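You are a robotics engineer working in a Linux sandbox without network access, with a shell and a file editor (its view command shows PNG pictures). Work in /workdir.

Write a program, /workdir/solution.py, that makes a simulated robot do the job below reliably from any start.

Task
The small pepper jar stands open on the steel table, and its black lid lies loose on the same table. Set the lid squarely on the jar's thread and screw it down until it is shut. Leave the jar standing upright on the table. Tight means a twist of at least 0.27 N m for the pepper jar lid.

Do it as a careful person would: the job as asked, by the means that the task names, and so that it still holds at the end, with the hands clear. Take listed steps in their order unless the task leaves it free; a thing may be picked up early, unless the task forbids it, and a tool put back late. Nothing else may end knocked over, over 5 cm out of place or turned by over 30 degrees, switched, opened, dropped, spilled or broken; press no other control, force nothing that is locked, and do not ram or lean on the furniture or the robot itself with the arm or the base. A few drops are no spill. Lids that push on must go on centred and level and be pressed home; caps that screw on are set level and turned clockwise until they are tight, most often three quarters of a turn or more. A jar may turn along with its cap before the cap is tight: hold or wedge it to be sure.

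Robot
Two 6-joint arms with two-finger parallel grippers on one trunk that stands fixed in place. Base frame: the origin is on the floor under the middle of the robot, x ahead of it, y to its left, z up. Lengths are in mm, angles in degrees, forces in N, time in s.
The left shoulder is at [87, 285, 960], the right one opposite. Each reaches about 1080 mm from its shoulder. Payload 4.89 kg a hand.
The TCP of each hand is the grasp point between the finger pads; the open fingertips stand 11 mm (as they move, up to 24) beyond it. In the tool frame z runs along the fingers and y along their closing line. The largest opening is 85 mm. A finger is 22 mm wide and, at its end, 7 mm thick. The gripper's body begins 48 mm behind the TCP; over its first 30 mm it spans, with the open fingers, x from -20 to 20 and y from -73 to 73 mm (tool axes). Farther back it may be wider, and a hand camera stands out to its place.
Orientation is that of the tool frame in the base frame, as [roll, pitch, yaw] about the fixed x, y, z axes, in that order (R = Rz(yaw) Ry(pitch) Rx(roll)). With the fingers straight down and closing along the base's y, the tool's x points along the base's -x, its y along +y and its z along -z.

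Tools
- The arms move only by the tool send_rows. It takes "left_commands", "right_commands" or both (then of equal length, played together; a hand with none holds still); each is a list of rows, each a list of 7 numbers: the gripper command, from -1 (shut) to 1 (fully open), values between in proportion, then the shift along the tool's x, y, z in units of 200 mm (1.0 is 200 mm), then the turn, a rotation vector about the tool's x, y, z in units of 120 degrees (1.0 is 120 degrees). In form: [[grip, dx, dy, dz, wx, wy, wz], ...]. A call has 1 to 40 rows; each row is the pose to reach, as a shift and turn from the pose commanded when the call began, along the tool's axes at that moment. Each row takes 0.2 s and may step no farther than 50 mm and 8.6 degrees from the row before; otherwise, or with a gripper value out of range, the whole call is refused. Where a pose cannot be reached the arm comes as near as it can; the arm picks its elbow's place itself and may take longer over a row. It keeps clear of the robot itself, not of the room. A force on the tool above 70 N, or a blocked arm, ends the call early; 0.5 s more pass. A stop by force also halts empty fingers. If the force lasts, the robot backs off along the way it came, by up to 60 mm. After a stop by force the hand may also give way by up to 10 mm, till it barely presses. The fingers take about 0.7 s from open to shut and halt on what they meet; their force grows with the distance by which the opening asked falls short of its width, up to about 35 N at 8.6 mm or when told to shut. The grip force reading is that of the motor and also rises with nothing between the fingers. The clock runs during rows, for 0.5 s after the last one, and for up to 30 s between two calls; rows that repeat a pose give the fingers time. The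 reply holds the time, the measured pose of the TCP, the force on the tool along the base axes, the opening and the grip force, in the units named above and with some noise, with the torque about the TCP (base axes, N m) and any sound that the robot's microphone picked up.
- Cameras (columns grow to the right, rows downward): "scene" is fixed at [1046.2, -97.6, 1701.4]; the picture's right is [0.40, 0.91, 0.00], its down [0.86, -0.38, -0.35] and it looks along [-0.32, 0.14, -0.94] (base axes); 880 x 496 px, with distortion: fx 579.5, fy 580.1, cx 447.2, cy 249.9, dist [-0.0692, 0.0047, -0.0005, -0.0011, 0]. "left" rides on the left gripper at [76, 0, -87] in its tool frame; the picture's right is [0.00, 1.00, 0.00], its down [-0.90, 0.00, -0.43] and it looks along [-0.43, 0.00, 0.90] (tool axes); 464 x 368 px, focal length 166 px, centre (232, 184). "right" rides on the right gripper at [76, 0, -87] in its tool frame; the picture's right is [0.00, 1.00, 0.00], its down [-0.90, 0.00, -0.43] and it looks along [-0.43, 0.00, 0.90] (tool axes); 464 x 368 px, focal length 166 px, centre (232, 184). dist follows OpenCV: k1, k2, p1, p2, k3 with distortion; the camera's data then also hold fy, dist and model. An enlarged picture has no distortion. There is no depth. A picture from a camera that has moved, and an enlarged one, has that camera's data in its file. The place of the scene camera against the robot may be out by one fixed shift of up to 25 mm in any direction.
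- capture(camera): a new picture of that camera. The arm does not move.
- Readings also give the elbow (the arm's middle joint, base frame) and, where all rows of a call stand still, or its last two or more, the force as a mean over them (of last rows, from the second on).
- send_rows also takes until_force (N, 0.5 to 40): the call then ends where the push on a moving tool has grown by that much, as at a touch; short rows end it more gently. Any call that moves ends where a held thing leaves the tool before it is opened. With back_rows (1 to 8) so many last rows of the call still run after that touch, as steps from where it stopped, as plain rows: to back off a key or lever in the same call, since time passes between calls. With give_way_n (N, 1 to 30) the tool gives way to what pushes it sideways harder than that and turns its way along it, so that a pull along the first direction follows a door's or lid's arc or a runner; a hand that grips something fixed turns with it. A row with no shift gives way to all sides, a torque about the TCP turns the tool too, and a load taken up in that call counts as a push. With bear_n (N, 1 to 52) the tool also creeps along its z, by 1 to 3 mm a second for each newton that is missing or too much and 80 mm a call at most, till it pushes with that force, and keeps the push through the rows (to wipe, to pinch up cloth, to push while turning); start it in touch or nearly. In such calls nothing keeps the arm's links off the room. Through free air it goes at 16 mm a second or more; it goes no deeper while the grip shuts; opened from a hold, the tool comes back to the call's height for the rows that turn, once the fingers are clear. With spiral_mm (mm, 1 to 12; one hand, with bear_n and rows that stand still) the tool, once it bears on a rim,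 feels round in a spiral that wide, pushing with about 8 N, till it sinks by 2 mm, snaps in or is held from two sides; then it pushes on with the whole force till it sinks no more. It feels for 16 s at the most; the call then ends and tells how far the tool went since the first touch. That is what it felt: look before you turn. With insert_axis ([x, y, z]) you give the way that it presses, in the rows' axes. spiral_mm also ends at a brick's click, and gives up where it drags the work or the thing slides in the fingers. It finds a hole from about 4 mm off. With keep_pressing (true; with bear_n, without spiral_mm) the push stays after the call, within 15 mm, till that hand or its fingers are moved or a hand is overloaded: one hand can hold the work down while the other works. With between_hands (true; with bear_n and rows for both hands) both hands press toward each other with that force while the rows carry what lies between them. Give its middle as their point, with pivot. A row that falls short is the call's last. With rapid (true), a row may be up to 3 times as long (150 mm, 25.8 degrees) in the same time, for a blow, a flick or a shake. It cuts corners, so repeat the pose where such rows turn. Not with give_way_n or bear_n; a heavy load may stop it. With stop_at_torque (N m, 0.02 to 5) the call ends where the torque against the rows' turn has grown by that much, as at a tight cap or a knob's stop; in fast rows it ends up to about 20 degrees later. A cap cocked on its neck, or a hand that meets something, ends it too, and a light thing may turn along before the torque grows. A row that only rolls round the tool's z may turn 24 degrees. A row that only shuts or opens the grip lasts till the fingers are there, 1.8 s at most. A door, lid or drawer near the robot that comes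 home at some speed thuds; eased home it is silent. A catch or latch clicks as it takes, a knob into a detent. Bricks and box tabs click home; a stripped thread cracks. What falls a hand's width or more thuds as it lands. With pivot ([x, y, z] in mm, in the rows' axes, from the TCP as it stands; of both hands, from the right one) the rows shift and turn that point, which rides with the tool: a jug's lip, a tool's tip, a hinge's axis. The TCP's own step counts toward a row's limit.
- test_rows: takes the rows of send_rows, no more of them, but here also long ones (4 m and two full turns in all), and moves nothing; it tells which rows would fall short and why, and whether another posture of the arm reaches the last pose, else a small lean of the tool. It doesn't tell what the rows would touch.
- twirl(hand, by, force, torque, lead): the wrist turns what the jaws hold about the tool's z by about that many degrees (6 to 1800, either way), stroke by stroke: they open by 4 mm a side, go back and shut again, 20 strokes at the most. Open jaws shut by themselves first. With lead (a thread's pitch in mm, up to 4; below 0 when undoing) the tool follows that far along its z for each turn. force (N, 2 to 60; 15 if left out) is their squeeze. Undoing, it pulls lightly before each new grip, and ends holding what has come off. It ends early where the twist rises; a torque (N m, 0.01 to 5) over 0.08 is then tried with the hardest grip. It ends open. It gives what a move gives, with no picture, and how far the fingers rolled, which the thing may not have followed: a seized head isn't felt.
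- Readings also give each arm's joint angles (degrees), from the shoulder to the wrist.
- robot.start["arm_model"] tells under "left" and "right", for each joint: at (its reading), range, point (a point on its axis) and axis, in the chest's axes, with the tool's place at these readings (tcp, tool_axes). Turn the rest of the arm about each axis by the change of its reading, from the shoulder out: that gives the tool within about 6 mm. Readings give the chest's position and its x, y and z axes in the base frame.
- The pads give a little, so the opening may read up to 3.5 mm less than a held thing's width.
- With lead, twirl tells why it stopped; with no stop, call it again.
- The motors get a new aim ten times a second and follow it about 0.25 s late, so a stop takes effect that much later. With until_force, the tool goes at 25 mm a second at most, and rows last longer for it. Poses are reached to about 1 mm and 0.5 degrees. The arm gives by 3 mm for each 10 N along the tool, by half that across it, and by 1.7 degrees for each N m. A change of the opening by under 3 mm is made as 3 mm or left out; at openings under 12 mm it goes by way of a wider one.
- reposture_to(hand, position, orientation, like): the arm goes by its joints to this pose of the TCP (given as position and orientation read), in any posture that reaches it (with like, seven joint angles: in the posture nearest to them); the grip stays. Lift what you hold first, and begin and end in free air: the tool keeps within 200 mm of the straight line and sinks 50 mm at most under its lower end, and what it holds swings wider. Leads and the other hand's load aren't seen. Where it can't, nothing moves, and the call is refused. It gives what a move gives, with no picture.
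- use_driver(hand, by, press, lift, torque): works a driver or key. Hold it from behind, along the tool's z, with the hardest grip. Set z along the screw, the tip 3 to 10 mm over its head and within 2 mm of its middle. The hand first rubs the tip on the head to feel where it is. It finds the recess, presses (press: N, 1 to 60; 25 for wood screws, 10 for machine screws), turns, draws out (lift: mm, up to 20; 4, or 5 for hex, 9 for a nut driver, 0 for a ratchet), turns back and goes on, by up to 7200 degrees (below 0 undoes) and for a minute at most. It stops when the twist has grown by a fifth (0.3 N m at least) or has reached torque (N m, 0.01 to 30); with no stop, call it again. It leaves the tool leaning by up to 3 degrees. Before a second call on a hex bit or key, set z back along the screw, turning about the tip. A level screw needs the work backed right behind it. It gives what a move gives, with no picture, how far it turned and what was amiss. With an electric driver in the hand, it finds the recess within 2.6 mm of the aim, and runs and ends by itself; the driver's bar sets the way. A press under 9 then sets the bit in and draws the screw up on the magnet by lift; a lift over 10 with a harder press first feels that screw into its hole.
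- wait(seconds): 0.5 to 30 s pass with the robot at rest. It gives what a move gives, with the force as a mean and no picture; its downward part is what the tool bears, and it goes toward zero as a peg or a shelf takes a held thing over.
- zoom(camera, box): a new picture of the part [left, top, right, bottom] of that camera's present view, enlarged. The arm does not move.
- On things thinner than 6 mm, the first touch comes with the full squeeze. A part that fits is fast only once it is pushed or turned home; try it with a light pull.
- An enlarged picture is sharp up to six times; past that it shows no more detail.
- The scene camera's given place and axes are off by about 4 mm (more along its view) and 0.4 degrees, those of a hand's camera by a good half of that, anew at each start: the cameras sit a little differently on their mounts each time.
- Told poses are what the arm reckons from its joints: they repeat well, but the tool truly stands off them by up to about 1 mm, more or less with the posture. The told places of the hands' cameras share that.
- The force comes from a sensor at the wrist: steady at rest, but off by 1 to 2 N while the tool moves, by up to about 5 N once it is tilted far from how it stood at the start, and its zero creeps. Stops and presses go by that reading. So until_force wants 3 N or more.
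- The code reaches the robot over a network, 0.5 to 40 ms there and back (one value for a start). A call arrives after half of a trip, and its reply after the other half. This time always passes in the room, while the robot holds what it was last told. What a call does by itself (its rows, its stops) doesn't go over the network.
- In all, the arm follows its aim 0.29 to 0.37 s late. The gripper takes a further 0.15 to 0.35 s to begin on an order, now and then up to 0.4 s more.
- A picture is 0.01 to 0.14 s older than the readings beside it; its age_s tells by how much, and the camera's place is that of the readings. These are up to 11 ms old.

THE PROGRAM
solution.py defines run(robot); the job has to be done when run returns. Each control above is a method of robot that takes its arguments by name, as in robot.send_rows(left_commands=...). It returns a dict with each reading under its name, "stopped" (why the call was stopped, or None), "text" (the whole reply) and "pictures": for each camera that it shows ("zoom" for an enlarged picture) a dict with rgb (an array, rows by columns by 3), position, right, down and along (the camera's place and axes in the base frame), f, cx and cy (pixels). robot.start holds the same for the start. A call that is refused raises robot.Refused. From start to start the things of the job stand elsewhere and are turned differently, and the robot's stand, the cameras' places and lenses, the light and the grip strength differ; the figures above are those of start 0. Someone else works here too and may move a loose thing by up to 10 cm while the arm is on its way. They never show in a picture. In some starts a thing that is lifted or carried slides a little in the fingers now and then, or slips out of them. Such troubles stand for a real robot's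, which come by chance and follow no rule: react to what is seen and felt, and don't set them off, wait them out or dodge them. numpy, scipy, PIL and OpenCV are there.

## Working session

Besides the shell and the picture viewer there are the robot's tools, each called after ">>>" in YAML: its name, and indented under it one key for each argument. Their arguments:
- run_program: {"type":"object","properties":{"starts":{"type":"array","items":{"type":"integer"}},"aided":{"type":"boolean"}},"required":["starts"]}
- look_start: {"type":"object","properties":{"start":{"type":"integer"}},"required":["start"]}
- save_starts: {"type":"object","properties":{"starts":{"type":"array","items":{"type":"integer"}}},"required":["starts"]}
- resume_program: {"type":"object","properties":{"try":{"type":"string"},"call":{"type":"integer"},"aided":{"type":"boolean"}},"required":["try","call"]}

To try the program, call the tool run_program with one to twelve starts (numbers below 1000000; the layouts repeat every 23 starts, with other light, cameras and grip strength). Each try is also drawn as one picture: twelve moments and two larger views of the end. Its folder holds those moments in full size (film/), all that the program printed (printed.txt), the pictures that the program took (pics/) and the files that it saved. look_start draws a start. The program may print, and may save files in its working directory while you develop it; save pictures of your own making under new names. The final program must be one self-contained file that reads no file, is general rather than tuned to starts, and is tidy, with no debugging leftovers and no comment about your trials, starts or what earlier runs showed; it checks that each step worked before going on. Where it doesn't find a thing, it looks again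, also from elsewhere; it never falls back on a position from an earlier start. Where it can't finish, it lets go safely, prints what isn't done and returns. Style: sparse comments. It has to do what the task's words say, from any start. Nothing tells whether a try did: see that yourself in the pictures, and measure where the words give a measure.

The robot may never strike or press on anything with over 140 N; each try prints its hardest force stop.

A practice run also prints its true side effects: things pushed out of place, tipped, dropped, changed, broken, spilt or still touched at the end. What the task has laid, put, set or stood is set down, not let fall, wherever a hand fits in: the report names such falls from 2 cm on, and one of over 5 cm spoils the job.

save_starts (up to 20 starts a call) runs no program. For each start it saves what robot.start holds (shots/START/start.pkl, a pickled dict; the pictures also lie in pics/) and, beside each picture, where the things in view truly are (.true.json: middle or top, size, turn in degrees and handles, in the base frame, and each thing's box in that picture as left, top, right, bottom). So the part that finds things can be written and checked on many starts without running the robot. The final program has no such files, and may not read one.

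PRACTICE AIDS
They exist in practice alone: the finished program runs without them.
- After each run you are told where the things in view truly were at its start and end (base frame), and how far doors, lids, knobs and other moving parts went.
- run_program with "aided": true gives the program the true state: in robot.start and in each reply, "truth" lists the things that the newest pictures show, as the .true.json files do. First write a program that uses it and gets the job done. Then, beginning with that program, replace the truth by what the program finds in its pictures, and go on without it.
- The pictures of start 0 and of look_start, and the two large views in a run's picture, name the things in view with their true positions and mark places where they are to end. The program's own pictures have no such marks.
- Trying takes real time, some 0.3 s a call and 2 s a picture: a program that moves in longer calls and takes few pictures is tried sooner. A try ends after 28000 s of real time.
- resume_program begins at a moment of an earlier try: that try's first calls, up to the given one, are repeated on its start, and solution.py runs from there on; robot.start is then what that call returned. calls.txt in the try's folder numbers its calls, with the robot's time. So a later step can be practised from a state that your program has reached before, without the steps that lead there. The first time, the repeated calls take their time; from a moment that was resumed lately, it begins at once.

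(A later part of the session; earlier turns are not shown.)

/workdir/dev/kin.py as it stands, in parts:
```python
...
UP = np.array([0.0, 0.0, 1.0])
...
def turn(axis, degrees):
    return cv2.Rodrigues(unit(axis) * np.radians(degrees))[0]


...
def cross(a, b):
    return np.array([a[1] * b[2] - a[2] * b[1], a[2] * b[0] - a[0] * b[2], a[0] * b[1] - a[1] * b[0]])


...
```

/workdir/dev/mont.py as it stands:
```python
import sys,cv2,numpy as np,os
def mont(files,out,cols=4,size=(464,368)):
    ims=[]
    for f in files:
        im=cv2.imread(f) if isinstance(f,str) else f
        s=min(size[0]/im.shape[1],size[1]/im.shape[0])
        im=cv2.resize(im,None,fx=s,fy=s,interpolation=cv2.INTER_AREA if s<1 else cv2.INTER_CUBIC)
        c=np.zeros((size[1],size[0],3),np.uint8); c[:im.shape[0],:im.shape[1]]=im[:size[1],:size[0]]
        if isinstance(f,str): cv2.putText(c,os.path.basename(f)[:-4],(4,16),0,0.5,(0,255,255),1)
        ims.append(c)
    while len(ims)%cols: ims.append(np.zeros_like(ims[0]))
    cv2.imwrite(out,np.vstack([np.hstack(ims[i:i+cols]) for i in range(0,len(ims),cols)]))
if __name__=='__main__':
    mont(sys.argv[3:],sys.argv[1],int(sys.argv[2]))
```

>>> run_program:
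  starts: [0,1,2,3,4,5,6,7,8,9,10,11]
  aided: true

```text
start 0: the program ran to its end; ended at 8 s after 12 calls; force stops 0; side effects: none; picture: runs/007_start0/film.png
truly, at the start (base frame, mm): pepper jar middle [1030.0, 169.0, 777.0], turned 125.0 degrees; rice wine bottle middle [1020.0, 346.0, 870.0], turned 0.0 degrees; rice wine bottle middle [1034.0, 518.0, 890.0], turned 0.0 degrees
truly, at the end (base frame, mm): pepper jar middle [1030.0, 169.0, 777.0], turned 125.0 degrees

start 1: the program ran to its end; ended at 8 s after 12 calls; force stops 0; side effects: none; picture: runs/007_start1/film.png
truly, at the start (base frame, mm): pepper jar middle [1020.0, -10.0, 777.0], turned 94.0 degrees; pepper jar lid middle [950.0, -70.0, 728.0], turned 0.0 degrees
truly, at the end (base frame, mm): pepper jar middle [1020.0, -10.0, 777.0], turned 94.0 degrees

start 2: the program ran to its end; ended at 8 s after 12 calls; force stops 0; side effects: none; picture: runs/007_start2/film.png
truly, at the start (base frame, mm): pepper jar middle [773.0, 258.0, 777.0], turned 56.0 degrees; rice wine bottle middle [832.0, 520.0, 870.0], turned 0.0 degrees; rice wine bottle middle [846.0, 692.0, 890.0], turned 0.0 degrees
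truly, at the end (base frame, mm): pepper jar middle [773.0, 258.0, 777.0], turned 56.0 degrees

start 3: the program ran to its end; ended at 8 s after 12 calls; force stops 0; side effects: none; picture: runs/007_start3/film.png
truly, at the start (base frame, mm): pepper jar middle [776.0, 133.0, 777.0], turned -113.0 degrees; rice wine bottle middle [847.0, 396.0, 870.0], turned 0.0 degrees; rice wine bottle middle [861.0, 568.0, 890.0], turned 0.0 degrees
truly, at the end (base frame, mm): pepper jar middle [776.0, 133.0, 777.0], turned -113.0 degrees

start 4: the program ran to its end; ended at 8 s after 12 calls; force stops 0; side effects: none; picture: runs/007_start4/film.png
truly, at the start (base frame, mm): pepper jar middle [887.0, 137.0, 777.0], turned -126.0 degrees; rice wine bottle middle [832.0, 417.0, 870.0], turned 0.0 degrees; pepper jar lid middle [950.0, -120.0, 728.0], turned 0.0 degrees
truly, at the end (base frame, mm): pepper jar middle [887.0, 137.0, 777.0], turned -126.0 degrees

start 5: the program ran to its end; ended at 8 s after 12 calls; force stops 0; side effects: none; picture: runs/007_start5/film.png
truly, at the start (base frame, mm): pepper jar middle [819.0, -90.0, 777.0], turned 60.0 degrees; rice wine bottle middle [875.0, 396.0, 870.0], turned 0.0 degrees; pepper jar lid middle [900.0, -70.0, 728.0], turned 0.0 degrees
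truly, at the end (base frame, mm): pepper jar middle [819.0, -90.0, 777.0], turned 60.0 degrees

start 6: the program ran to its end; ended at 9 s after 12 calls; force stops 0; side effects: none; picture: runs/007_start6/film.png
truly, at the start (base frame, mm): pepper jar middle [715.0, 88.0, 777.0], turned 128.0 degrees; rice wine bottle middle [820.0, 396.0, 870.0], turned 0.0 degrees; rice wine bottle middle [834.0, 568.0, 890.0], turned 0.0 degrees; pepper jar lid middle [900.0, -70.0, 728.0], turned 0.0 degrees
truly, at the end (base frame, mm): pepper jar middle [715.0, 88.0, 777.0], turned 128.0 degrees

start 7: the program ran to its end; ended at 9 s after 12 calls; force stops 0; side effects: none; picture: runs/007_start7/film.png
truly, at the start (base frame, mm): pepper jar middle [857.0, 141.0, 777.0], turned 174.0 degrees; rice wine bottle middle [832.0, 562.0, 870.0], turned 0.0 degrees; rice wine bottle middle [846.0, 735.0, 890.0], turned 0.0 degrees; pepper jar lid middle [950.0, -70.0, 728.0], turned 0.0 degrees
truly, at the end (base frame, mm): pepper jar middle [857.0, 141.0, 777.0], turned 174.0 degrees

start 8: the program ran to its end; ended at 8 s after 12 calls; force stops 0; side effects: none; picture: runs/007_start8/film.png
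truly, at the start (base frame, mm): pepper jar middle [740.0, 285.0, 777.0], turned 47.0 degrees; rice wine bottle middle [832.0, 461.0, 870.0], turned 0.0 degrees; pepper jar lid middle [950.0, -70.0, 728.0], turned 0.0 degrees; rice wine bottle middle [846.0, 634.0, 890.0], turned 0.0 degrees
truly, at the end (base frame, mm): pepper jar middle [740.0, 285.0, 777.0], turned 47.0 degrees

start 9: the program ran to its end; ended at 7 s after 12 calls; force stops 0; side effects: none; picture: runs/007_start9/film.png
truly, at the start (base frame, mm): pepper jar middle [826.0, 140.0, 777.0], turned 7.0 degrees; rice wine bottle middle [664.0, 396.0, 870.0], turned 0.0 degrees; rice wine bottle middle [678.0, 568.0, 890.0], turned 0.0 degrees
truly, at the end (base frame, mm): pepper jar middle [826.0, 140.0, 777.0], turned 7.0 degrees; rice wine bottle middle [664.0, 396.0, 870.0], turned 0.0 degrees; rice wine bottle middle [678.0, 568.0, 890.0], turned 0.0 degrees

start 10: the program ran to its end; ended at 8 s after 12 calls; force stops 0; side effects: none; picture: runs/007_start10/film.png
truly, at the start (base frame, mm): pepper jar middle [989.0, 66.0, 777.0], turned 130.0 degrees; rice wine bottle middle [930.0, 346.0, 870.0], turned 0.0 degrees
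truly, at the end (base frame, mm): pepper jar middle [989.0, 66.0, 777.0], turned 130.0 degrees

start 11: the program ran to its end; ended at 8 s after 12 calls; force stops 0; side effects: none; picture: runs/007_start11/film.png
truly, at the start (base frame, mm): pepper jar middle [866.0, 117.0, 777.0], turned 46.0 degrees; rice wine bottle middle [782.0, 592.0, 870.0], turned 0.0 degrees
truly, at the end (base frame, mm): pepper jar middle [866.0, 117.0, 777.0], turned 46.0 degrees
```

```bash
cd /workdir; ls runs/007_start0; python3 -c "
import pickle,sys,numpy as np
sys.path.insert(0,'dev')
from mont import mont
ims=[]
for i in [0,5,9]:
    out,truth=pickle.load(open(f'runs/007_start{i}/survey.pkl','rb'))
    print(i,[(k,v['centre']) for k,v in truth.items()])
    for side,pics in out:
        m=np.hstack([p['rgb'][:,:,::-1] for p in pics]); ims.append(m)
        print(side,[(p['f'],p['cx'],p['cy']) for p in pics], m[:,463].mean(0).round(), m[:,464].mean(0).round())
mont(ims,'dev/a.png',2,(835,331))
"
```

```text
calls.txt
film
film.png
pics
printed.txt
solution.py
survey.pkl
0 [(('pepper jar', 113.0), [1030.0, 169.0, 777.0])]
left [(332.4, 464.0, 320.0), (332.4, 0.0, 320.0)] [ 96. 106. 105.] [101. 111. 110.]
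right [(332.4, 464.0, 320.0), (332.4, 0.0, 320.0)] [109. 126. 125.] [105. 122. 122.]
left [(332.4, 464.0, 320.0), (332.4, 0.0, 320.0)] [ 91. 104. 101.] [ 90. 102. 100.]
right [(332.4, 464.0, 320.0), (332.4, 0.0, 320.0)] [124. 140. 143.] [100. 114. 116.]
5 [(('pepper jar', 113.0), [819.0, -90.0, 777.0])]
left [(332.4, 464.0, 320.0), (332.4, 0.0, 320.0)] [139. 154. 155.] [153. 168. 169.]
right [(332.4, 464.0, 320.0), (332.4, 0.0, 320.0)] [158. 172. 173.] [166. 180. 180.]
left [(332.4, 464.0, 320.0), (332.4, 0.0, 320.0)] [106. 121. 121.] [111. 127. 127.]
right [(332.4, 464.0, 320.0), (332.4, 0.0, 320.0)] [144. 157. 158.] [153. 167. 168.]
9 [(('pepper jar', 113.0), [826.0, 140.0, 777.0]), (('rice wine bottle', 300.0), [664.0, 396.0, 870.0]), (('rice wine bottle', 340.0), [678.0, 568.0, 890.0])]
left [(332.4, 464.0, 320.0), (332.4, 0.0, 320.0)] [118. 128. 132.] [132. 144. 148.]
right [(332.4, 464.0, 320.0), (332.4, 0.0, 320.0)] [153. 164. 164.] [152. 163. 162.]
left [(332.4, 464.0, 320.0), (332.4, 0.0, 320.0)] [ 87.  99. 102.] [ 93. 105. 109.]
right [(332.4, 464.0, 320.0), (332.4, 0.0, 320.0)] [150. 162. 162.] [146. 158. 157.]
```

View /workdir/dev/a.png

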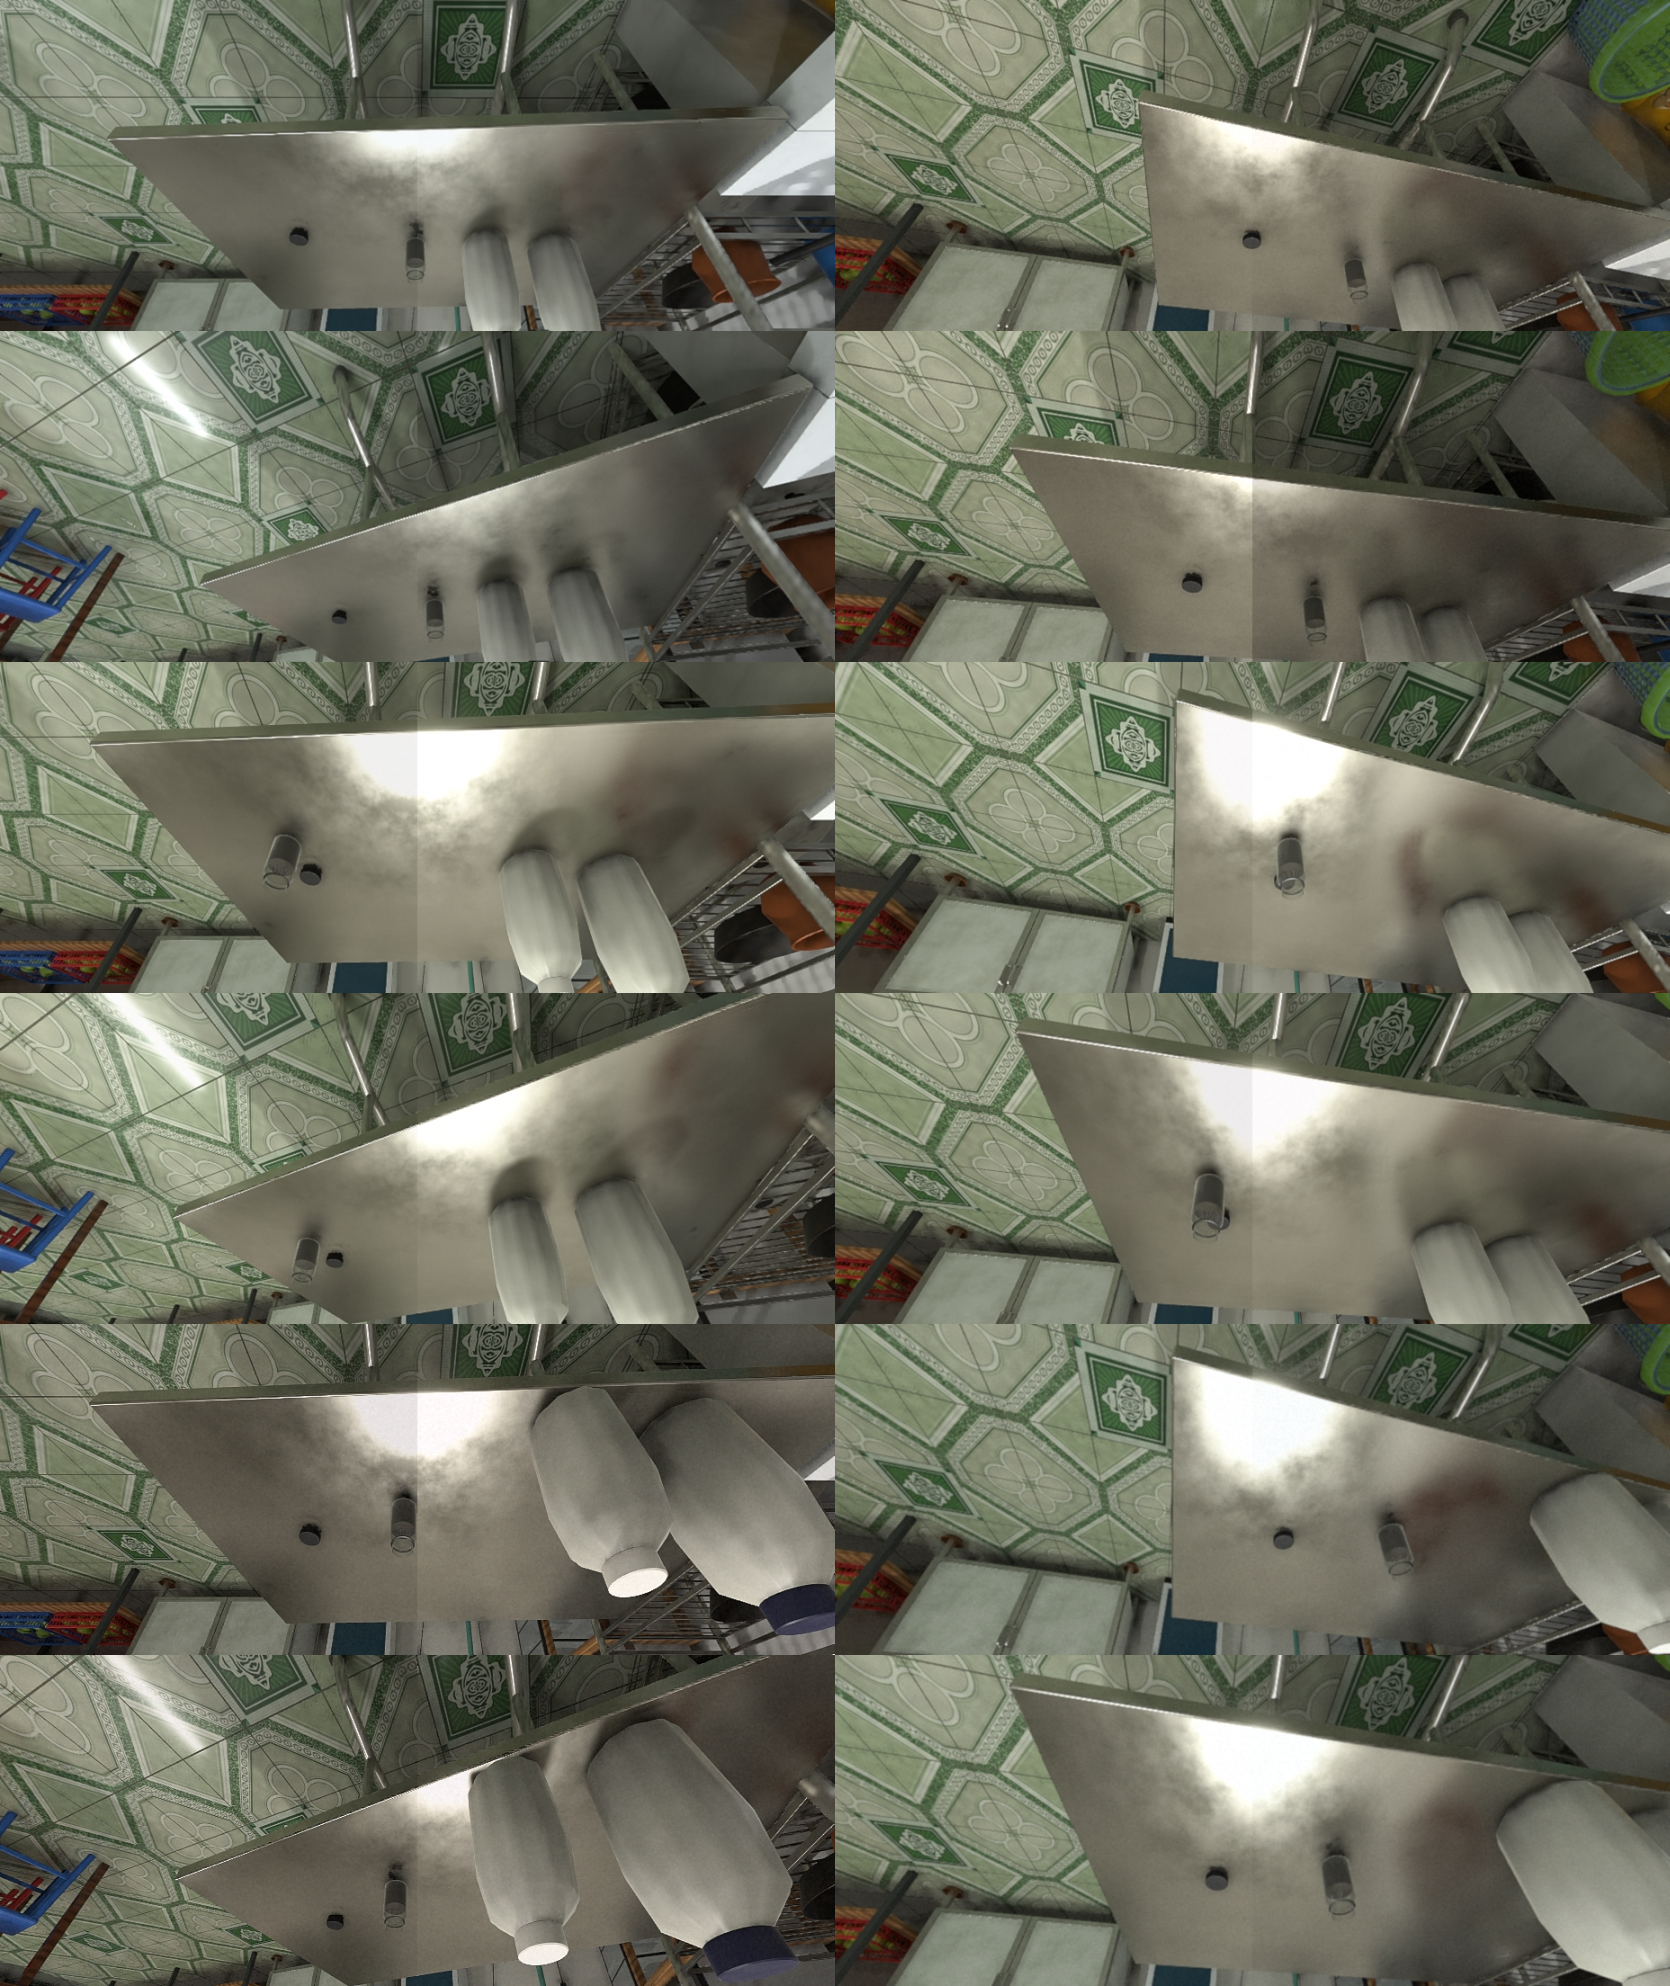

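>>> run_program:
  starts: [12,13,14,15,16,17,18,19,20,21,22]
  aided: true

```text
start 12: the program ran to its end; ended at 8 s after 12 calls; force stops 0; side effects: none; picture: runs/008_start12/film.png
truly, at the start (base frame, mm): pepper jar middle [824.0, -16.0, 777.0], turned 96.0 degrees; rice wine bottle middle [911.0, 446.0, 870.0], turned 0.0 degrees; rice wine bottle middle [925.0, 618.0, 890.0], turned 0.0 degrees
truly, at the end (base frame, mm): pepper jar middle [824.0, -16.0, 777.0], turned 96.0 degrees

start 13: the program ran to its end; ended at 9 s after 12 calls; force stops 0; side effects: none; picture: runs/008_start13/film.png
truly, at the start (base frame, mm): pepper jar middle [795.0, 407.0, 777.0], turned 166.0 degrees; rice wine bottle middle [832.0, 533.0, 870.0], turned 0.0 degrees; rice wine bottle middle [846.0, 706.0, 890.0], turned 0.0 degrees
truly, at the end (base frame, mm): pepper jar middle [795.0, 407.0, 777.0], turned 166.0 degrees

start 14: the program ran to its end; ended at 8 s after 12 calls; force stops 0; side effects: none; picture: runs/008_start14/film.png
truly, at the start (base frame, mm): pepper jar middle [781.0, 78.0, 777.0], turned 115.0 degrees; rice wine bottle middle [880.0, 446.0, 870.0], turned 0.0 degrees; rice wine bottle middle [894.0, 618.0, 890.0], turned 0.0 degrees
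truly, at the end (base frame, mm): pepper jar middle [781.0, 78.0, 777.0], turned 115.0 degrees

start 15: the program ran to its end; ended at 8 s after 12 calls; force stops 0; side effects: none; picture: runs/008_start15/film.png
truly, at the start (base frame, mm): pepper jar middle [890.0, 87.0, 777.0], turned -155.0 degrees; rice wine bottle middle [832.0, 377.0, 870.0], turned 0.0 degrees; rice wine bottle middle [846.0, 549.0, 890.0], turned 0.0 degrees; pepper jar lid middle [950.0, -20.0, 728.0], turned 0.0 degrees
truly, at the end (base frame, mm): pepper jar middle [890.0, 87.0, 777.0], turned -155.0 degrees

start 16: the program ran to its end; ended at 8 s after 12 calls; force stops 0; side effects: none; picture: runs/008_start16/film.png
truly, at the start (base frame, mm): pepper jar middle [831.0, 327.0, 777.0], turned -98.0 degrees; rice wine bottle middle [782.0, 485.0, 870.0], turned 0.0 degrees; pepper jar lid middle [900.0, -70.0, 728.0], turned 0.0 degrees; rice wine bottle middle [796.0, 657.0, 890.0], turned 0.0 degrees
truly, at the end (base frame, mm): pepper jar middle [831.0, 327.0, 777.0], turned -98.0 degrees

start 17: the program ran to its end; ended at 8 s after 12 calls; force stops 0; side effects: none; picture: runs/008_start17/film.png
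truly, at the start (base frame, mm): pepper jar middle [709.0, 202.0, 777.0], turned 107.0 degrees; rice wine bottle middle [782.0, 631.0, 870.0], turned 0.0 degrees
truly, at the end (base frame, mm): pepper jar middle [709.0, 202.0, 777.0], turned 107.0 degrees

start 18: the program ran to its end; ended at 8 s after 12 calls; force stops 0; side effects: none; picture: runs/008_start18/film.png
truly, at the start (base frame, mm): pepper jar middle [920.0, 358.0, 777.0], turned 167.0 degrees; rice wine bottle middle [782.0, 452.0, 870.0], turned 0.0 degrees; rice wine bottle middle [796.0, 624.0, 890.0], turned 0.0 degrees; pepper jar lid middle [900.0, -120.0, 728.0], turned 0.0 degrees
truly, at the end (base frame, mm): pepper jar middle [920.0, 358.0, 777.0], turned 167.0 degrees

start 19: the program ran to its end; ended at 8 s after 12 calls; force stops 0; side effects: none; picture: runs/008_start19/film.png
truly, at the start (base frame, mm): pepper jar middle [995.0, 22.0, 777.0], turned 103.0 degrees; rice wine bottle middle [785.0, 346.0, 870.0], turned 0.0 degrees; rice wine bottle middle [799.0, 518.0, 890.0], turned 0.0 degrees
truly, at the end (base frame, mm): pepper jar middle [995.0, 22.0, 777.0], turned 103.0 degrees; rice wine bottle middle [785.0, 346.0, 870.0], turned 0.0 degrees

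start 20: the program ran to its end; ended at 8 s after 12 calls; force stops 0; side effects: none; picture: runs/008_start20/film.png
truly, at the start (base frame, mm): pepper jar middle [830.0, 118.0, 777.0], turned -29.0 degrees; rice wine bottle middle [795.0, 396.0, 870.0], turned 0.0 degrees; pepper jar lid middle [950.0, -70.0, 728.0], turned 0.0 degrees; rice wine bottle middle [809.0, 568.0, 890.0], turned 0.0 degrees
truly, at the end (base frame, mm): pepper jar middle [830.0, 118.0, 777.0], turned -29.0 degrees

start 21: the program ran to its end; ended at 8 s after 12 calls; force stops 0; side effects: none; picture: runs/008_start21/film.png
truly, at the start (base frame, mm): pepper jar middle [991.0, 140.0, 777.0], turned -90.0 degrees; rice wine bottle middle [946.0, 446.0, 870.0], turned 0.0 degrees
truly, at the end (base frame, mm): pepper jar middle [991.0, 140.0, 777.0], turned -90.0 degrees

start 22: the program ran to its end; ended at 8 s after 12 calls; force stops 0; side effects: none; picture: runs/008_start22/film.png
truly, at the start (base frame, mm): pepper jar middle [905.0, -103.0, 777.0], turned -21.0 degrees
truly, at the end (base frame, mm): pepper jar middle [905.0, -103.0, 777.0], turned -21.0 degrees
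```

```bash
cd /workdir; cat > dev/util.py <<'EOF'
import json,cv2,numpy as np
def load(path):
    d=json.load(open(path+'.json')); d={k:(np.array(v) if isinstance(v,list) else v) for k,v in d.items()}
    d['rgb']=cv2.imread(path+'.png')[:,:,::-1].copy(); return d
def ortho(p,c,w,z0,z1,s):
    c=np.array([*c,0.]); e=c-p['position']; e[2]=0; e/=np.linalg.norm(e); t=np.array([e[1],-e[0],0])
    A,Z=np.meshgrid(np.arange(-w,w,1/s),np.arange(z1,z0,-1/s))
    P=c+A[...,None]*t+(720+Z[...,None])*np.array([0,0,1.])-p['position']
    d=P@p['along']; u=P@p['right']/d*p['f']+p['cx']; v=P@p['down']/d*p['f']+p['cy']
    im=cv2.remap(p['rgb'][:,:,::-1].copy(),u.astype('f4'),v.astype('f4'),cv2.INTER_CUBIC)
    return im
EOF
python3 -c "
import sys,pickle;sys.path.insert(0,'dev')
from util import *
ims=[]
for f,c in [('runs/003_start4/pics/023_left',(887,137)),('runs/003_start4/pics/014_zoom',(887,137)),('runs/004_start4/pics/043_zoom',(830.7,-21))]:
    im=ortho(load(f),c,40,-20,140,5); im=cv2.convertScaleAbs(im,alpha=1.5)
    for z in range(-10,140,10): cv2.putText(im,'-%d'%z,(0,(140-z)*5+3),0,0.35,(0,0,255))
    for a in range(-30,40,10): cv2.putText(im,'|%d'%a,((40+a)*5-1,795),0,0.35,(0,0,255))
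    ims.append(im)
out,_=pickle.load(open('runs/007_start9/survey.pkl','rb'))
for c in [(664,396),(678,568)]:
    im=ortho(out[2][1][1],c,80,-40,360,2)
    for z in range(-20,360,20): cv2.putText(im,'-%d'%z,(0,(360-z)*2+3),0,0.35,(0,0,255))
    for a in range(-60,80,20): cv2.putText(im,'|%d'%a,((80+a)*2-1,795),0,0.35,(0,0,255))
    ims.append(im)
cv2.imwrite('dev/a.png',np.hstack(ims))
"
```

```text
(no output)
```

View /workdir/dev/a.png

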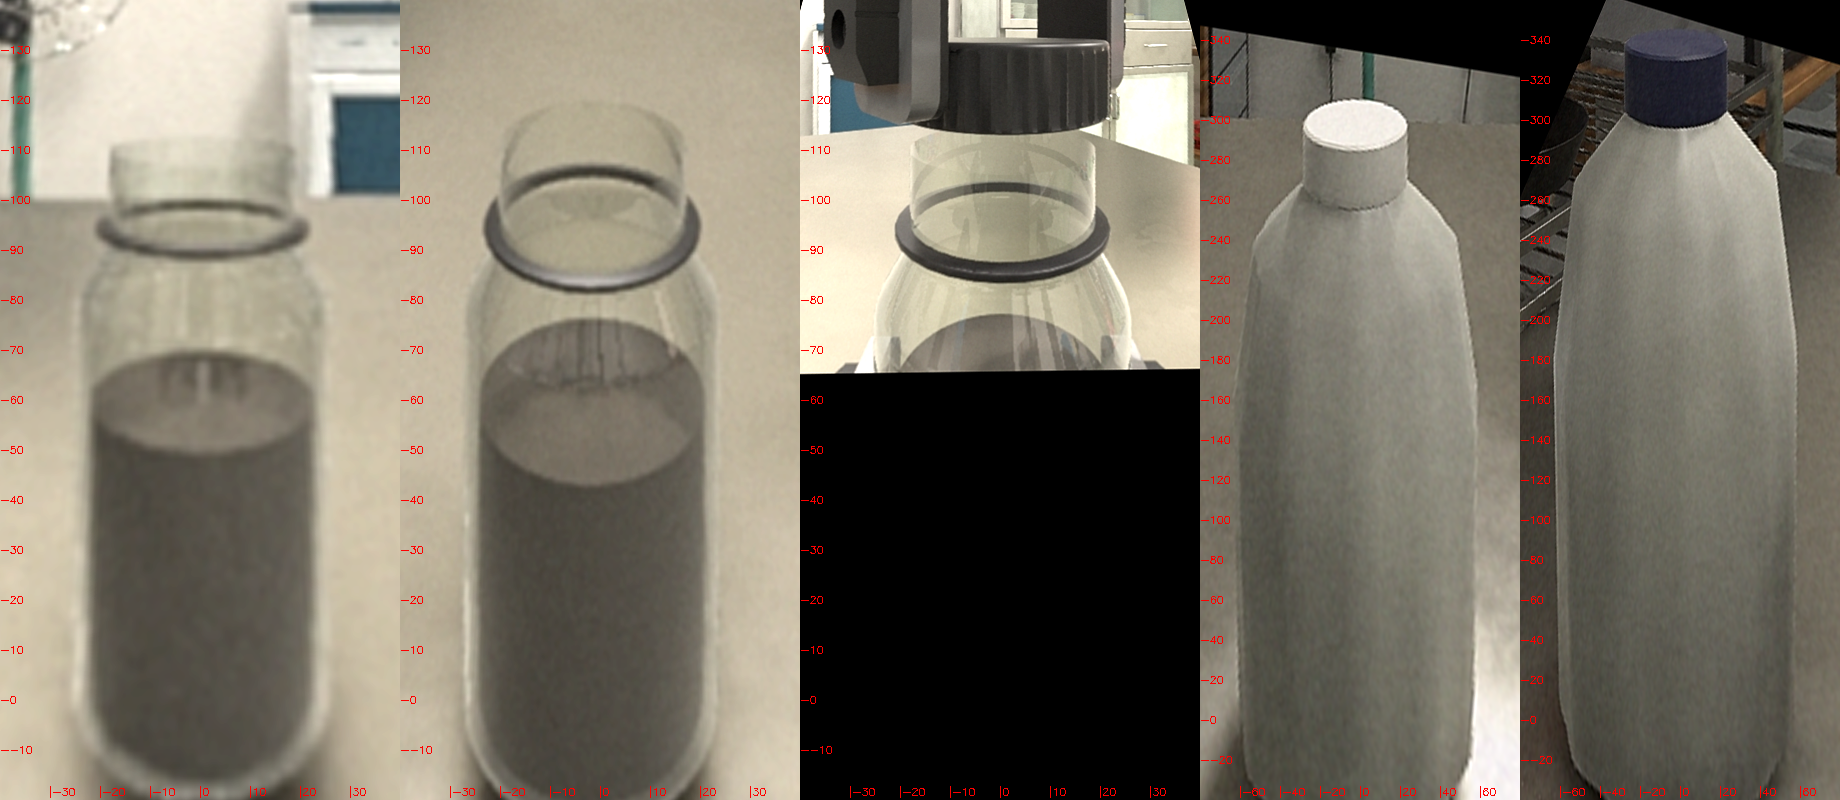

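```bash
cd /workdir
cat > dev/vis.py <<'EOF'

TABLE_Z = 720.0


class View:
    """One undistorted picture with its camera."""

    def __init__(self, picture):
        self.origin = np.array(picture["position"], float)
        self.axes = np.array([picture[k] for k in ("right", "down", "along")], float)
        self.f = float(picture["f"])
        self.centre = np.array([picture["cx"], picture["cy"]], float) - 0.5
        self.rgb = picture["rgb"]
        self.shade = np.log(self.rgb.astype(np.float32).mean(2) + 12)
        self.slopes = {}

    def project(self, points):
        local = (points - self.origin) @ self.axes.T
        return local[..., :2] / np.maximum(local[..., 2:], 1.0) * self.f + self.centre, local[..., 2]

    @staticmethod
    def sample(image, uv):
        flat = uv.reshape(-1, 2).astype(np.float32)
        padded = np.resize(flat, (-(-len(flat) // 1024), 1024, 2))
        values = cv2.remap(image, padded, None, cv2.INTER_LINEAR, borderValue=(np.nan,) * 4)
        return values.reshape(-1, *image.shape[2:])[:len(flat)].reshape(*uv.shape[:-1], *image.shape[2:])

    def slope(self, blur, floor):
        """Brightness gradient, softly normalised so that all edges above the floor count alike."""
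        if (blur, floor) not in self.slopes:
            smooth = cv2.GaussianBlur(self.shade, (0, 0), blur)
            g = np.dstack([cv2.Sobel(smooth, cv2.CV_32F, dx, 1 - dx) for dx in (1, 0)]) * (blur * 2.5 / 8)
            self.slopes[blur, floor] = g / np.sqrt((g ** 2).sum(2, keepdims=True) + floor ** 2)
        return self.slopes[blur, floor]


def arc(radius, height, start, end, count, tube=0.0):
    """Outline rows: radius, height, bearing from the camera's side, is a flank, sense, half thickness."""
    return [(radius, height, np.radians(a), 0, np.sign(end - start), tube) for a in np.linspace(start, end, count)]


def flanks(radius, low, high, count):
    return [(radius, h, 0, side, 1, 0) for side in (1, -1) for h in np.linspace(low, high, count)]


def ring(count):
    outer = arc(19.6, 95.0, 0, 360 - 360 / count, count, 1.6)
    return outer + [(r, h, a, s, -sense, t) for r, h, a, s, sense, t in outer]


JAR = np.array(flanks(22.2, 14, 56, 8) + arc(22.2, 60.5, 110, 250, 6) + ring(10))
LID = np.array(arc(22, 14.5, 95, 265, 14) + flanks(22, 3, 12, 3) + arc(22, 0, -70, 70, 5))
BOTTLE = np.array(flanks(58, 30, 165, 12) + arc(52, 3, -70, 70, 8))


def outline(view, shape, foot, axis=UP, least=0.0):
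    """Pixels on the outline of a round thing standing at foot, and normals toward the brighter side."""
    radius, height, bearing, flank, sense, tube = shape.T
    toward = view.origin - foot
    toward = toward - (toward @ axis)[..., None] * axis
    distance = np.linalg.norm(toward, axis=-1, keepdims=True) + 1e-6
    e = (toward / distance)[..., None, :]
    t = np.cross(axis, e)
    bearing = bearing + flank * np.arccos(np.minimum(radius / distance, 1))
    cos, sin = np.cos(bearing)[..., None], np.sin(bearing)[..., None]
    points = foot[..., None, :] + radius[:, None] * (cos * e + sin * t) + height[:, None] * axis
    tangent = np.where(flank[:, None] == 0, cos * t - sin * e, flank[:, None] * axis) * sense[:, None]
    uv, depth = view.project(points)
    step = view.project(points + tangent * 0.5)[0] - uv
    normal = np.stack([-step[..., 1], step[..., 0]], -1) / (np.linalg.norm(step, axis=-1, keepdims=True) + 1e-9)
    width = np.where(tube > 0, np.maximum(tube * view.f / np.maximum(depth, 1), least), 0)
    return uv + normal * width[..., None], normal


def match(view, shape, feet, blur, floor=0.08, signed=True):
    """How well the picture's edges follow the outline for each foot, from -1 to 1."""
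    scores = []
    for part in np.array_split(feet, 1 + len(feet) // 2000):
        uv, normal = outline(view, shape, part, least=1.2 * blur)
        along = (view.sample(view.slope(blur, floor), uv) * normal).sum(-1)
        scores.append(np.nan_to_num(along if signed else along ** 2).mean(-1))
    return np.concatenate(scores)


def grid(low, high, step):
    x, y = np.meshgrid(np.arange(low[0], high[0] + 1e-6, step), np.arange(low[1], high[1] + 1e-6, step), indexing="ij")
    return np.stack([x, y, np.full_like(x, TABLE_Z)], -1).reshape(-1, 3)


def stitch(left, right):
    a, b = left["rgb"].astype(np.float32), right["rgb"].astype(np.float32)
    seam_a, seam_b = a[:, -1].mean(1), b[:, 0].mean(1)
    usable = (seam_a < 235) & (seam_b < 235)
    gain = np.median((seam_a[usable] + 1) / (seam_b[usable] + 1)) if usable.any() else 1.0
    return dict(left, rgb=np.minimum(np.hstack([a, b * gain]), 250 * min(gain, 1)))
EOF
cat > dev/t2.py <<'EOF'
import pickle,sys,glob,json,time
exec(open('dev/kin.py').read()); exec(open('dev/vis.py').read())
def layout(i):
    lay={}
    for k in range(i%23,40,23):
        for c in ['scene','left','right']:
            for th in json.load(open(f'shots/{k}/pics/000_{c}.true.json'))['things']: lay[(th['name'],th['size'][2])]=np.array(th['centre'][:2])
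    return lay
def views(i):
    out,_=pickle.load(open(glob.glob(f'runs/00[78]_start{i}/survey.pkl')[0],'rb'))
    return [View(stitch(*p)) for s,p in out]
def peaks(feet,s,n,r):
    s=s.copy(); out=[]
    for k in range(n):
        j=s.argmax(); out.append((feet[j,:2].astype(int).tolist(),round(float(s[j]),2),j)); s[np.linalg.norm(feet-feet[j],axis=1)<r]=-9
    return out
if __name__=='__main__':
  for i in range(23):
    V=views(i); lay=layout(i); t=time.time()
    feet=grid((560,-450),(1300,800),5)
    line=f'{i} '
    for name,shape in [('pepper jar',JAR),('pepper jar lid',LID)]:
        S=np.array([match(v,shape,feet,1.3) for v in V])
        pk=peaks(feet,S.mean(0),2,60); tr=[v for k,v in lay.items() if k[0]==name]
        line+=f"| {pk[0][0]} {(np.array(pk[0][0])-tr[0]).astype(int).tolist() if tr else '?'} {pk[0][1]} {S[:,pk[0][2]].round(1).tolist()} 2nd {pk[1][1]} "
    feet=grid((560,-450),(1300,800),6)
    S=np.array([match(v,BOTTLE,feet,1.5,0.08,False) for v in V]); pk=peaks(feet,S.mean(0),3,100)
    print(line,'|',[p[:2] for p in pk],[v.tolist() for k,v in lay.items() if k[0][0]=='r'][:1],round(time.time()-t))
EOF
python3 dev/t2.py
```

```text
0 | [1025, 170] [-5, 1] 0.55 [0.7, 0.4, 0.8, 0.4] 2nd 0.28 | [995, -120] [-5, 0] 0.88 [0.9, 0.9, 0.8, 0.9] 2nd 0.62  | [([1010, 342], 0.61), ([1016, 510], 0.57), ([944, 762], 0.46)] [[1020.0, 346.0]] 3
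1 | [1025, -10] [5, 0] 0.71 [0.6, 0.8, 0.5, 0.9] 2nd 0.21 | [950, -70] [0, 0] 0.92 [0.9, 0.8, 0.9, 1.0] 2nd 0.57  | [([830, 510], 0.61), ([842, 684], 0.49), ([1178, -360], 0.39)] [[832.0, 514.0]] 3
2 | [770, 255] [-3, -3] 0.49 [0.5, 0.4, 0.6, 0.4] 2nd 0.22 | [950, -120] [0, 0] 0.86 [0.9, 0.8, 0.8, 0.9] 2nd 0.56  | [([824, 510], 0.62), ([842, 684], 0.52), ([1214, -390], 0.43)] [[832.0, 520.0]] 3
3 | [780, 135] [4, 2] 0.69 [0.7, 0.5, 0.8, 0.8] 2nd 0.2 | [1000, -70] ? 0.89 [0.9, 1.0, 0.8, 0.9] 2nd 0.7  | [([842, 390], 0.51), ([848, 570], 0.48), ([1202, -438], 0.38)] [[847.0, 396.0]] 4
4 | [890, 140] [3, 3] 0.78 [0.8, 0.8, 0.8, 0.7] 2nd 0.22 | [950, -120] [0, 0] 0.82 [0.7, 0.9, 0.8, 0.8] 2nd 0.65  | [([830, 414], 0.62), ([842, 582], 0.5), ([902, 762], 0.4)] [[832.0, 417.0]] 3
5 | [820, -90] [1, 0] 0.6 [0.8, 0.5, 0.7, 0.4] 2nd 0.2 | [905, -70] [5, 0] 0.77 [0.9, 0.7, 0.9, 0.6] 2nd 0.6  | [([878, 396], 0.62), ([890, 570], 0.53), ([1190, -366], 0.39)] [[875.0, 396.0]] 4
6 | [715, 85] [0, -3] 0.59 [0.5, 0.6, 0.7, 0.6] 2nd 0.19 | [900, -75] [0, -5] 0.93 [0.9, 0.9, 0.9, 0.9] 2nd 0.62  | [([818, 390], 0.58), ([830, 564], 0.51), ([1196, -372], 0.39)] [[820.0, 396.0]] 3
7 | [855, 145] [-2, 4] 0.61 [0.4, 0.6, 0.7, 0.6] 2nd 0.18 | [945, -70] [-5, 0] 0.92 [1.0, 0.9, 0.8, 0.9] 2nd 0.62  | [([824, 558], 0.58), ([836, 732], 0.49), ([1214, -366], 0.38)] [[832.0, 562.0]] 4
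8 | [740, 285] [0, 0] 0.71 [0.7, 0.7, 0.7, 0.7] 2nd 0.25 | [945, -70] [-5, 0] 0.9 [0.9, 0.9, 0.9, 0.9] 2nd 0.58  | [([830, 456], 0.53), ([842, 636], 0.48), ([1220, -372], 0.4)] [[832.0, 461.0]] 3
9 | [830, 145] [4, 5] 0.72 [0.7, 0.7, 0.7, 0.8] 2nd 0.2 | [900, -70] [0, 0] 0.9 [0.9, 1.0, 0.8, 1.0] 2nd 0.66  | [([662, 396], 0.58), ([1160, -360], 0.4), ([1016, -366], 0.34)] [[664.0, 396.0]] 4
10 | [990, 70] [1, 4] 0.6 [0.4, 0.9, 0.3, 0.9] 2nd 0.25 | [900, -120] [0, 0] 0.87 [0.8, 0.8, 0.9, 0.9] 2nd 0.59  | [([920, 342], 0.69), ([932, 510], 0.54), ([1196, -390], 0.39)] [[930.0, 346.0]] 4
11 | [870, 115] [4, -2] 0.75 [0.6, 0.8, 0.8, 0.8] 2nd 0.21 | [900, -20] ? 0.92 [0.9, 0.9, 0.9, 0.9] 2nd 0.69  | [([794, 606], 0.54), ([1148, -342], 0.39), ([980, -306], 0.38)] [[782.0, 592.0]] 4
12 | [825, -15] [1, 1] 0.53 [0.4, 0.7, 0.4, 0.7] 2nd 0.23 | [905, -20] ? 0.6 [0.6, 0.7, 0.7, 0.4] 2nd 0.59  | [([908, 444], 0.59), ([914, 612], 0.53), ([1058, -306], 0.4)] [[911.0, 446.0]] 4
13 | [795, 405] [0, -2] 0.57 [0.5, 0.6, 0.5, 0.7] 2nd 0.19 | [950, -70] ? 0.86 [1.0, 0.7, 0.9, 0.8] 2nd 0.62  | [([842, 702], 0.5), ([830, 528], 0.48), ([1220, -372], 0.39)] [[832.0, 533.0]] 4
14 | [785, 80] [4, 2] 0.62 [0.7, 0.4, 0.7, 0.7] 2nd 0.23 | [950, -20] ? 0.9 [0.9, 0.9, 0.9, 0.9] 2nd 0.62  | [([878, 444], 0.65), ([890, 618], 0.54), ([986, -306], 0.39)] [[880.0, 446.0]] 4
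15 | [890, 90] [0, 3] 0.75 [0.7, 0.9, 0.6, 0.9] 2nd 0.22 | [945, -20] [-5, 0] 0.92 [0.9, 1.0, 0.9, 0.9] 2nd 0.66  | [([824, 372], 0.64), ([836, 546], 0.51), ([1082, -306], 0.4)] [[832.0, 377.0]] 3
16 | [835, 330] [4, 3] 0.77 [0.8, 0.6, 0.9, 0.8] 2nd 0.19 | [900, -70] [0, 0] 0.87 [0.8, 0.9, 0.8, 0.9] 2nd 0.59  | [([776, 480], 0.61), ([794, 660], 0.5), ([1172, -366], 0.39)] [[782.0, 485.0]] 3
17 | [710, 205] [1, 3] 0.61 [0.7, 0.6, 0.5, 0.7] 2nd 0.21 | [895, -15] ? 0.92 [0.9, 0.9, 0.9, 0.9] 2nd 0.57  | [([782, 636], 0.59), ([1154, -336], 0.39), ([962, -300], 0.37)] [[782.0, 631.0]] 4
18 | [920, 355] [0, -3] 0.79 [0.8, 0.8, 0.8, 0.7] 2nd 0.2 | [900, -125] [0, -5] 0.92 [0.9, 1.0, 0.8, 1.0] 2nd 0.64  | [([776, 444], 0.59), ([794, 624], 0.49), ([1196, -396], 0.39)] [[782.0, 452.0]] 3
19 | [1000, 25] [5, 3] 0.74 [0.6, 0.9, 0.6, 0.8] 2nd 0.19 | [1000, -120] ? 0.82 [0.7, 1.0, 0.7, 1.0] 2nd 0.67  | [([788, 348], 0.55), ([794, 516], 0.48), ([602, 228], 0.38)] [[785.0, 346.0]] 4
20 | [830, 115] [0, -3] 0.53 [0.6, 0.4, 0.8, 0.3] 2nd 0.2 | [950, -70] [0, 0] 0.87 [0.9, 0.8, 0.9, 0.8] 2nd 0.56  | [([794, 396], 0.58), ([806, 570], 0.52), ([1214, -366], 0.39)] [[795.0, 396.0]] 3
21 | [995, 140] [4, 0] 0.81 [0.8, 0.9, 0.8, 0.8] 2nd 0.25 | [950, -25] ? 0.89 [0.8, 1.0, 0.8, 1.0] 2nd 0.59  | [([950, 444], 0.57), ([974, 636], 0.47), ([1178, -306], 0.4)] [[946.0, 446.0]] 4
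22 | [910, -105] [5, -2] 0.64 [0.6, 0.6, 0.6, 0.7] 2nd 0.31 | [1005, -120] ? 0.69 [0.6, 0.7, 0.8, 0.6] 2nd 0.68  | [([986, 342], 0.62), ([998, 516], 0.53), ([962, 774], 0.42)] [] 3
```

```bash
cd /workdir; cat > dev/t3.py <<'EOF'
exec(open('dev/t2.py').read().split("if __name__")[0])
def edge(views, things, outward):
    middle=np.mean(things,0); best=[]
    for a in np.arange(-15,15.1,0.5):
        n=turn(UP,outward+a)[:,0]; t=cross(UP,n)
        first=max((p-middle)@n for p in things)+10
        d=np.arange(first,first+500,2.0)
        pts=middle+d[:,None,None]*n+np.linspace(-220,220,45)[None,:,None]*t
        S=[]
        for v in views:
            uv=v.project(pts)[0]; st=v.project(pts+t)[0]-uv; st/=np.linalg.norm(st,axis=-1,keepdims=True)
            g=np.nan_to_num(v.sample(v.slope(1.3,0.08),uv))
            across=g[...,0]*st[...,1]-g[...,1]*st[...,0]; along=(g*st).sum(-1)
            S.append(maximum_filter1d((across**2-along**2).mean(1),5))
        s=np.mean(S,0); best.append(s)
    B=np.array(best); k,j=np.unravel_index(B.argmax(),B.shape); n=turn(UP,outward-15+0.5*k)[:,0]
    off=max(p@n for p in things)+10+2*j
    B2=B.copy(); B2[:,max(0,j-20):j+20]=0
    return f'{B.max():.2f} 2nd {B2.max():.2f} ang {-15+.5*k} off {off:.0f}'
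from scipy.ndimage import maximum_filter1d
for i in range(23):
    V=views(i); feet=grid((660,-200),(1100,500),5); th=[]
    for shape in (JAR,LID): th.append(feet[np.mean([match(v,shape,feet,1.3) for v in V],0).argmax()])
    print(i,edge(V,th,180),'|',edge(V,th,-90),'| right only',edge(V[1::2],th,180),'|',edge(V[1::2],th,-90))
EOF
python3 dev/t3.py
```

```text
Traceback (most recent call last):
  File "/workdir/dev/t3.py", line 24, in <module>
    print(i,edge(V,th,180),'|',edge(V,th,-90),'| right only',edge(V[1::2],th,180),'|',edge(V[1::2],th,-90))
            ~~~~^^^^^^^^^^
  File "/workdir/dev/t3.py", line 16, in edge
    B=np.array(best); k,j=np.unravel_index(B.argmax(),B.shape); n=turn(UP,outward-15+0.5*k)[:,0]
ValueError: setting an array element with a sequence. The requested array has an inhomogeneous shape after 1 dimensions. The detected shape was (61,) + inhomogeneous part.
```

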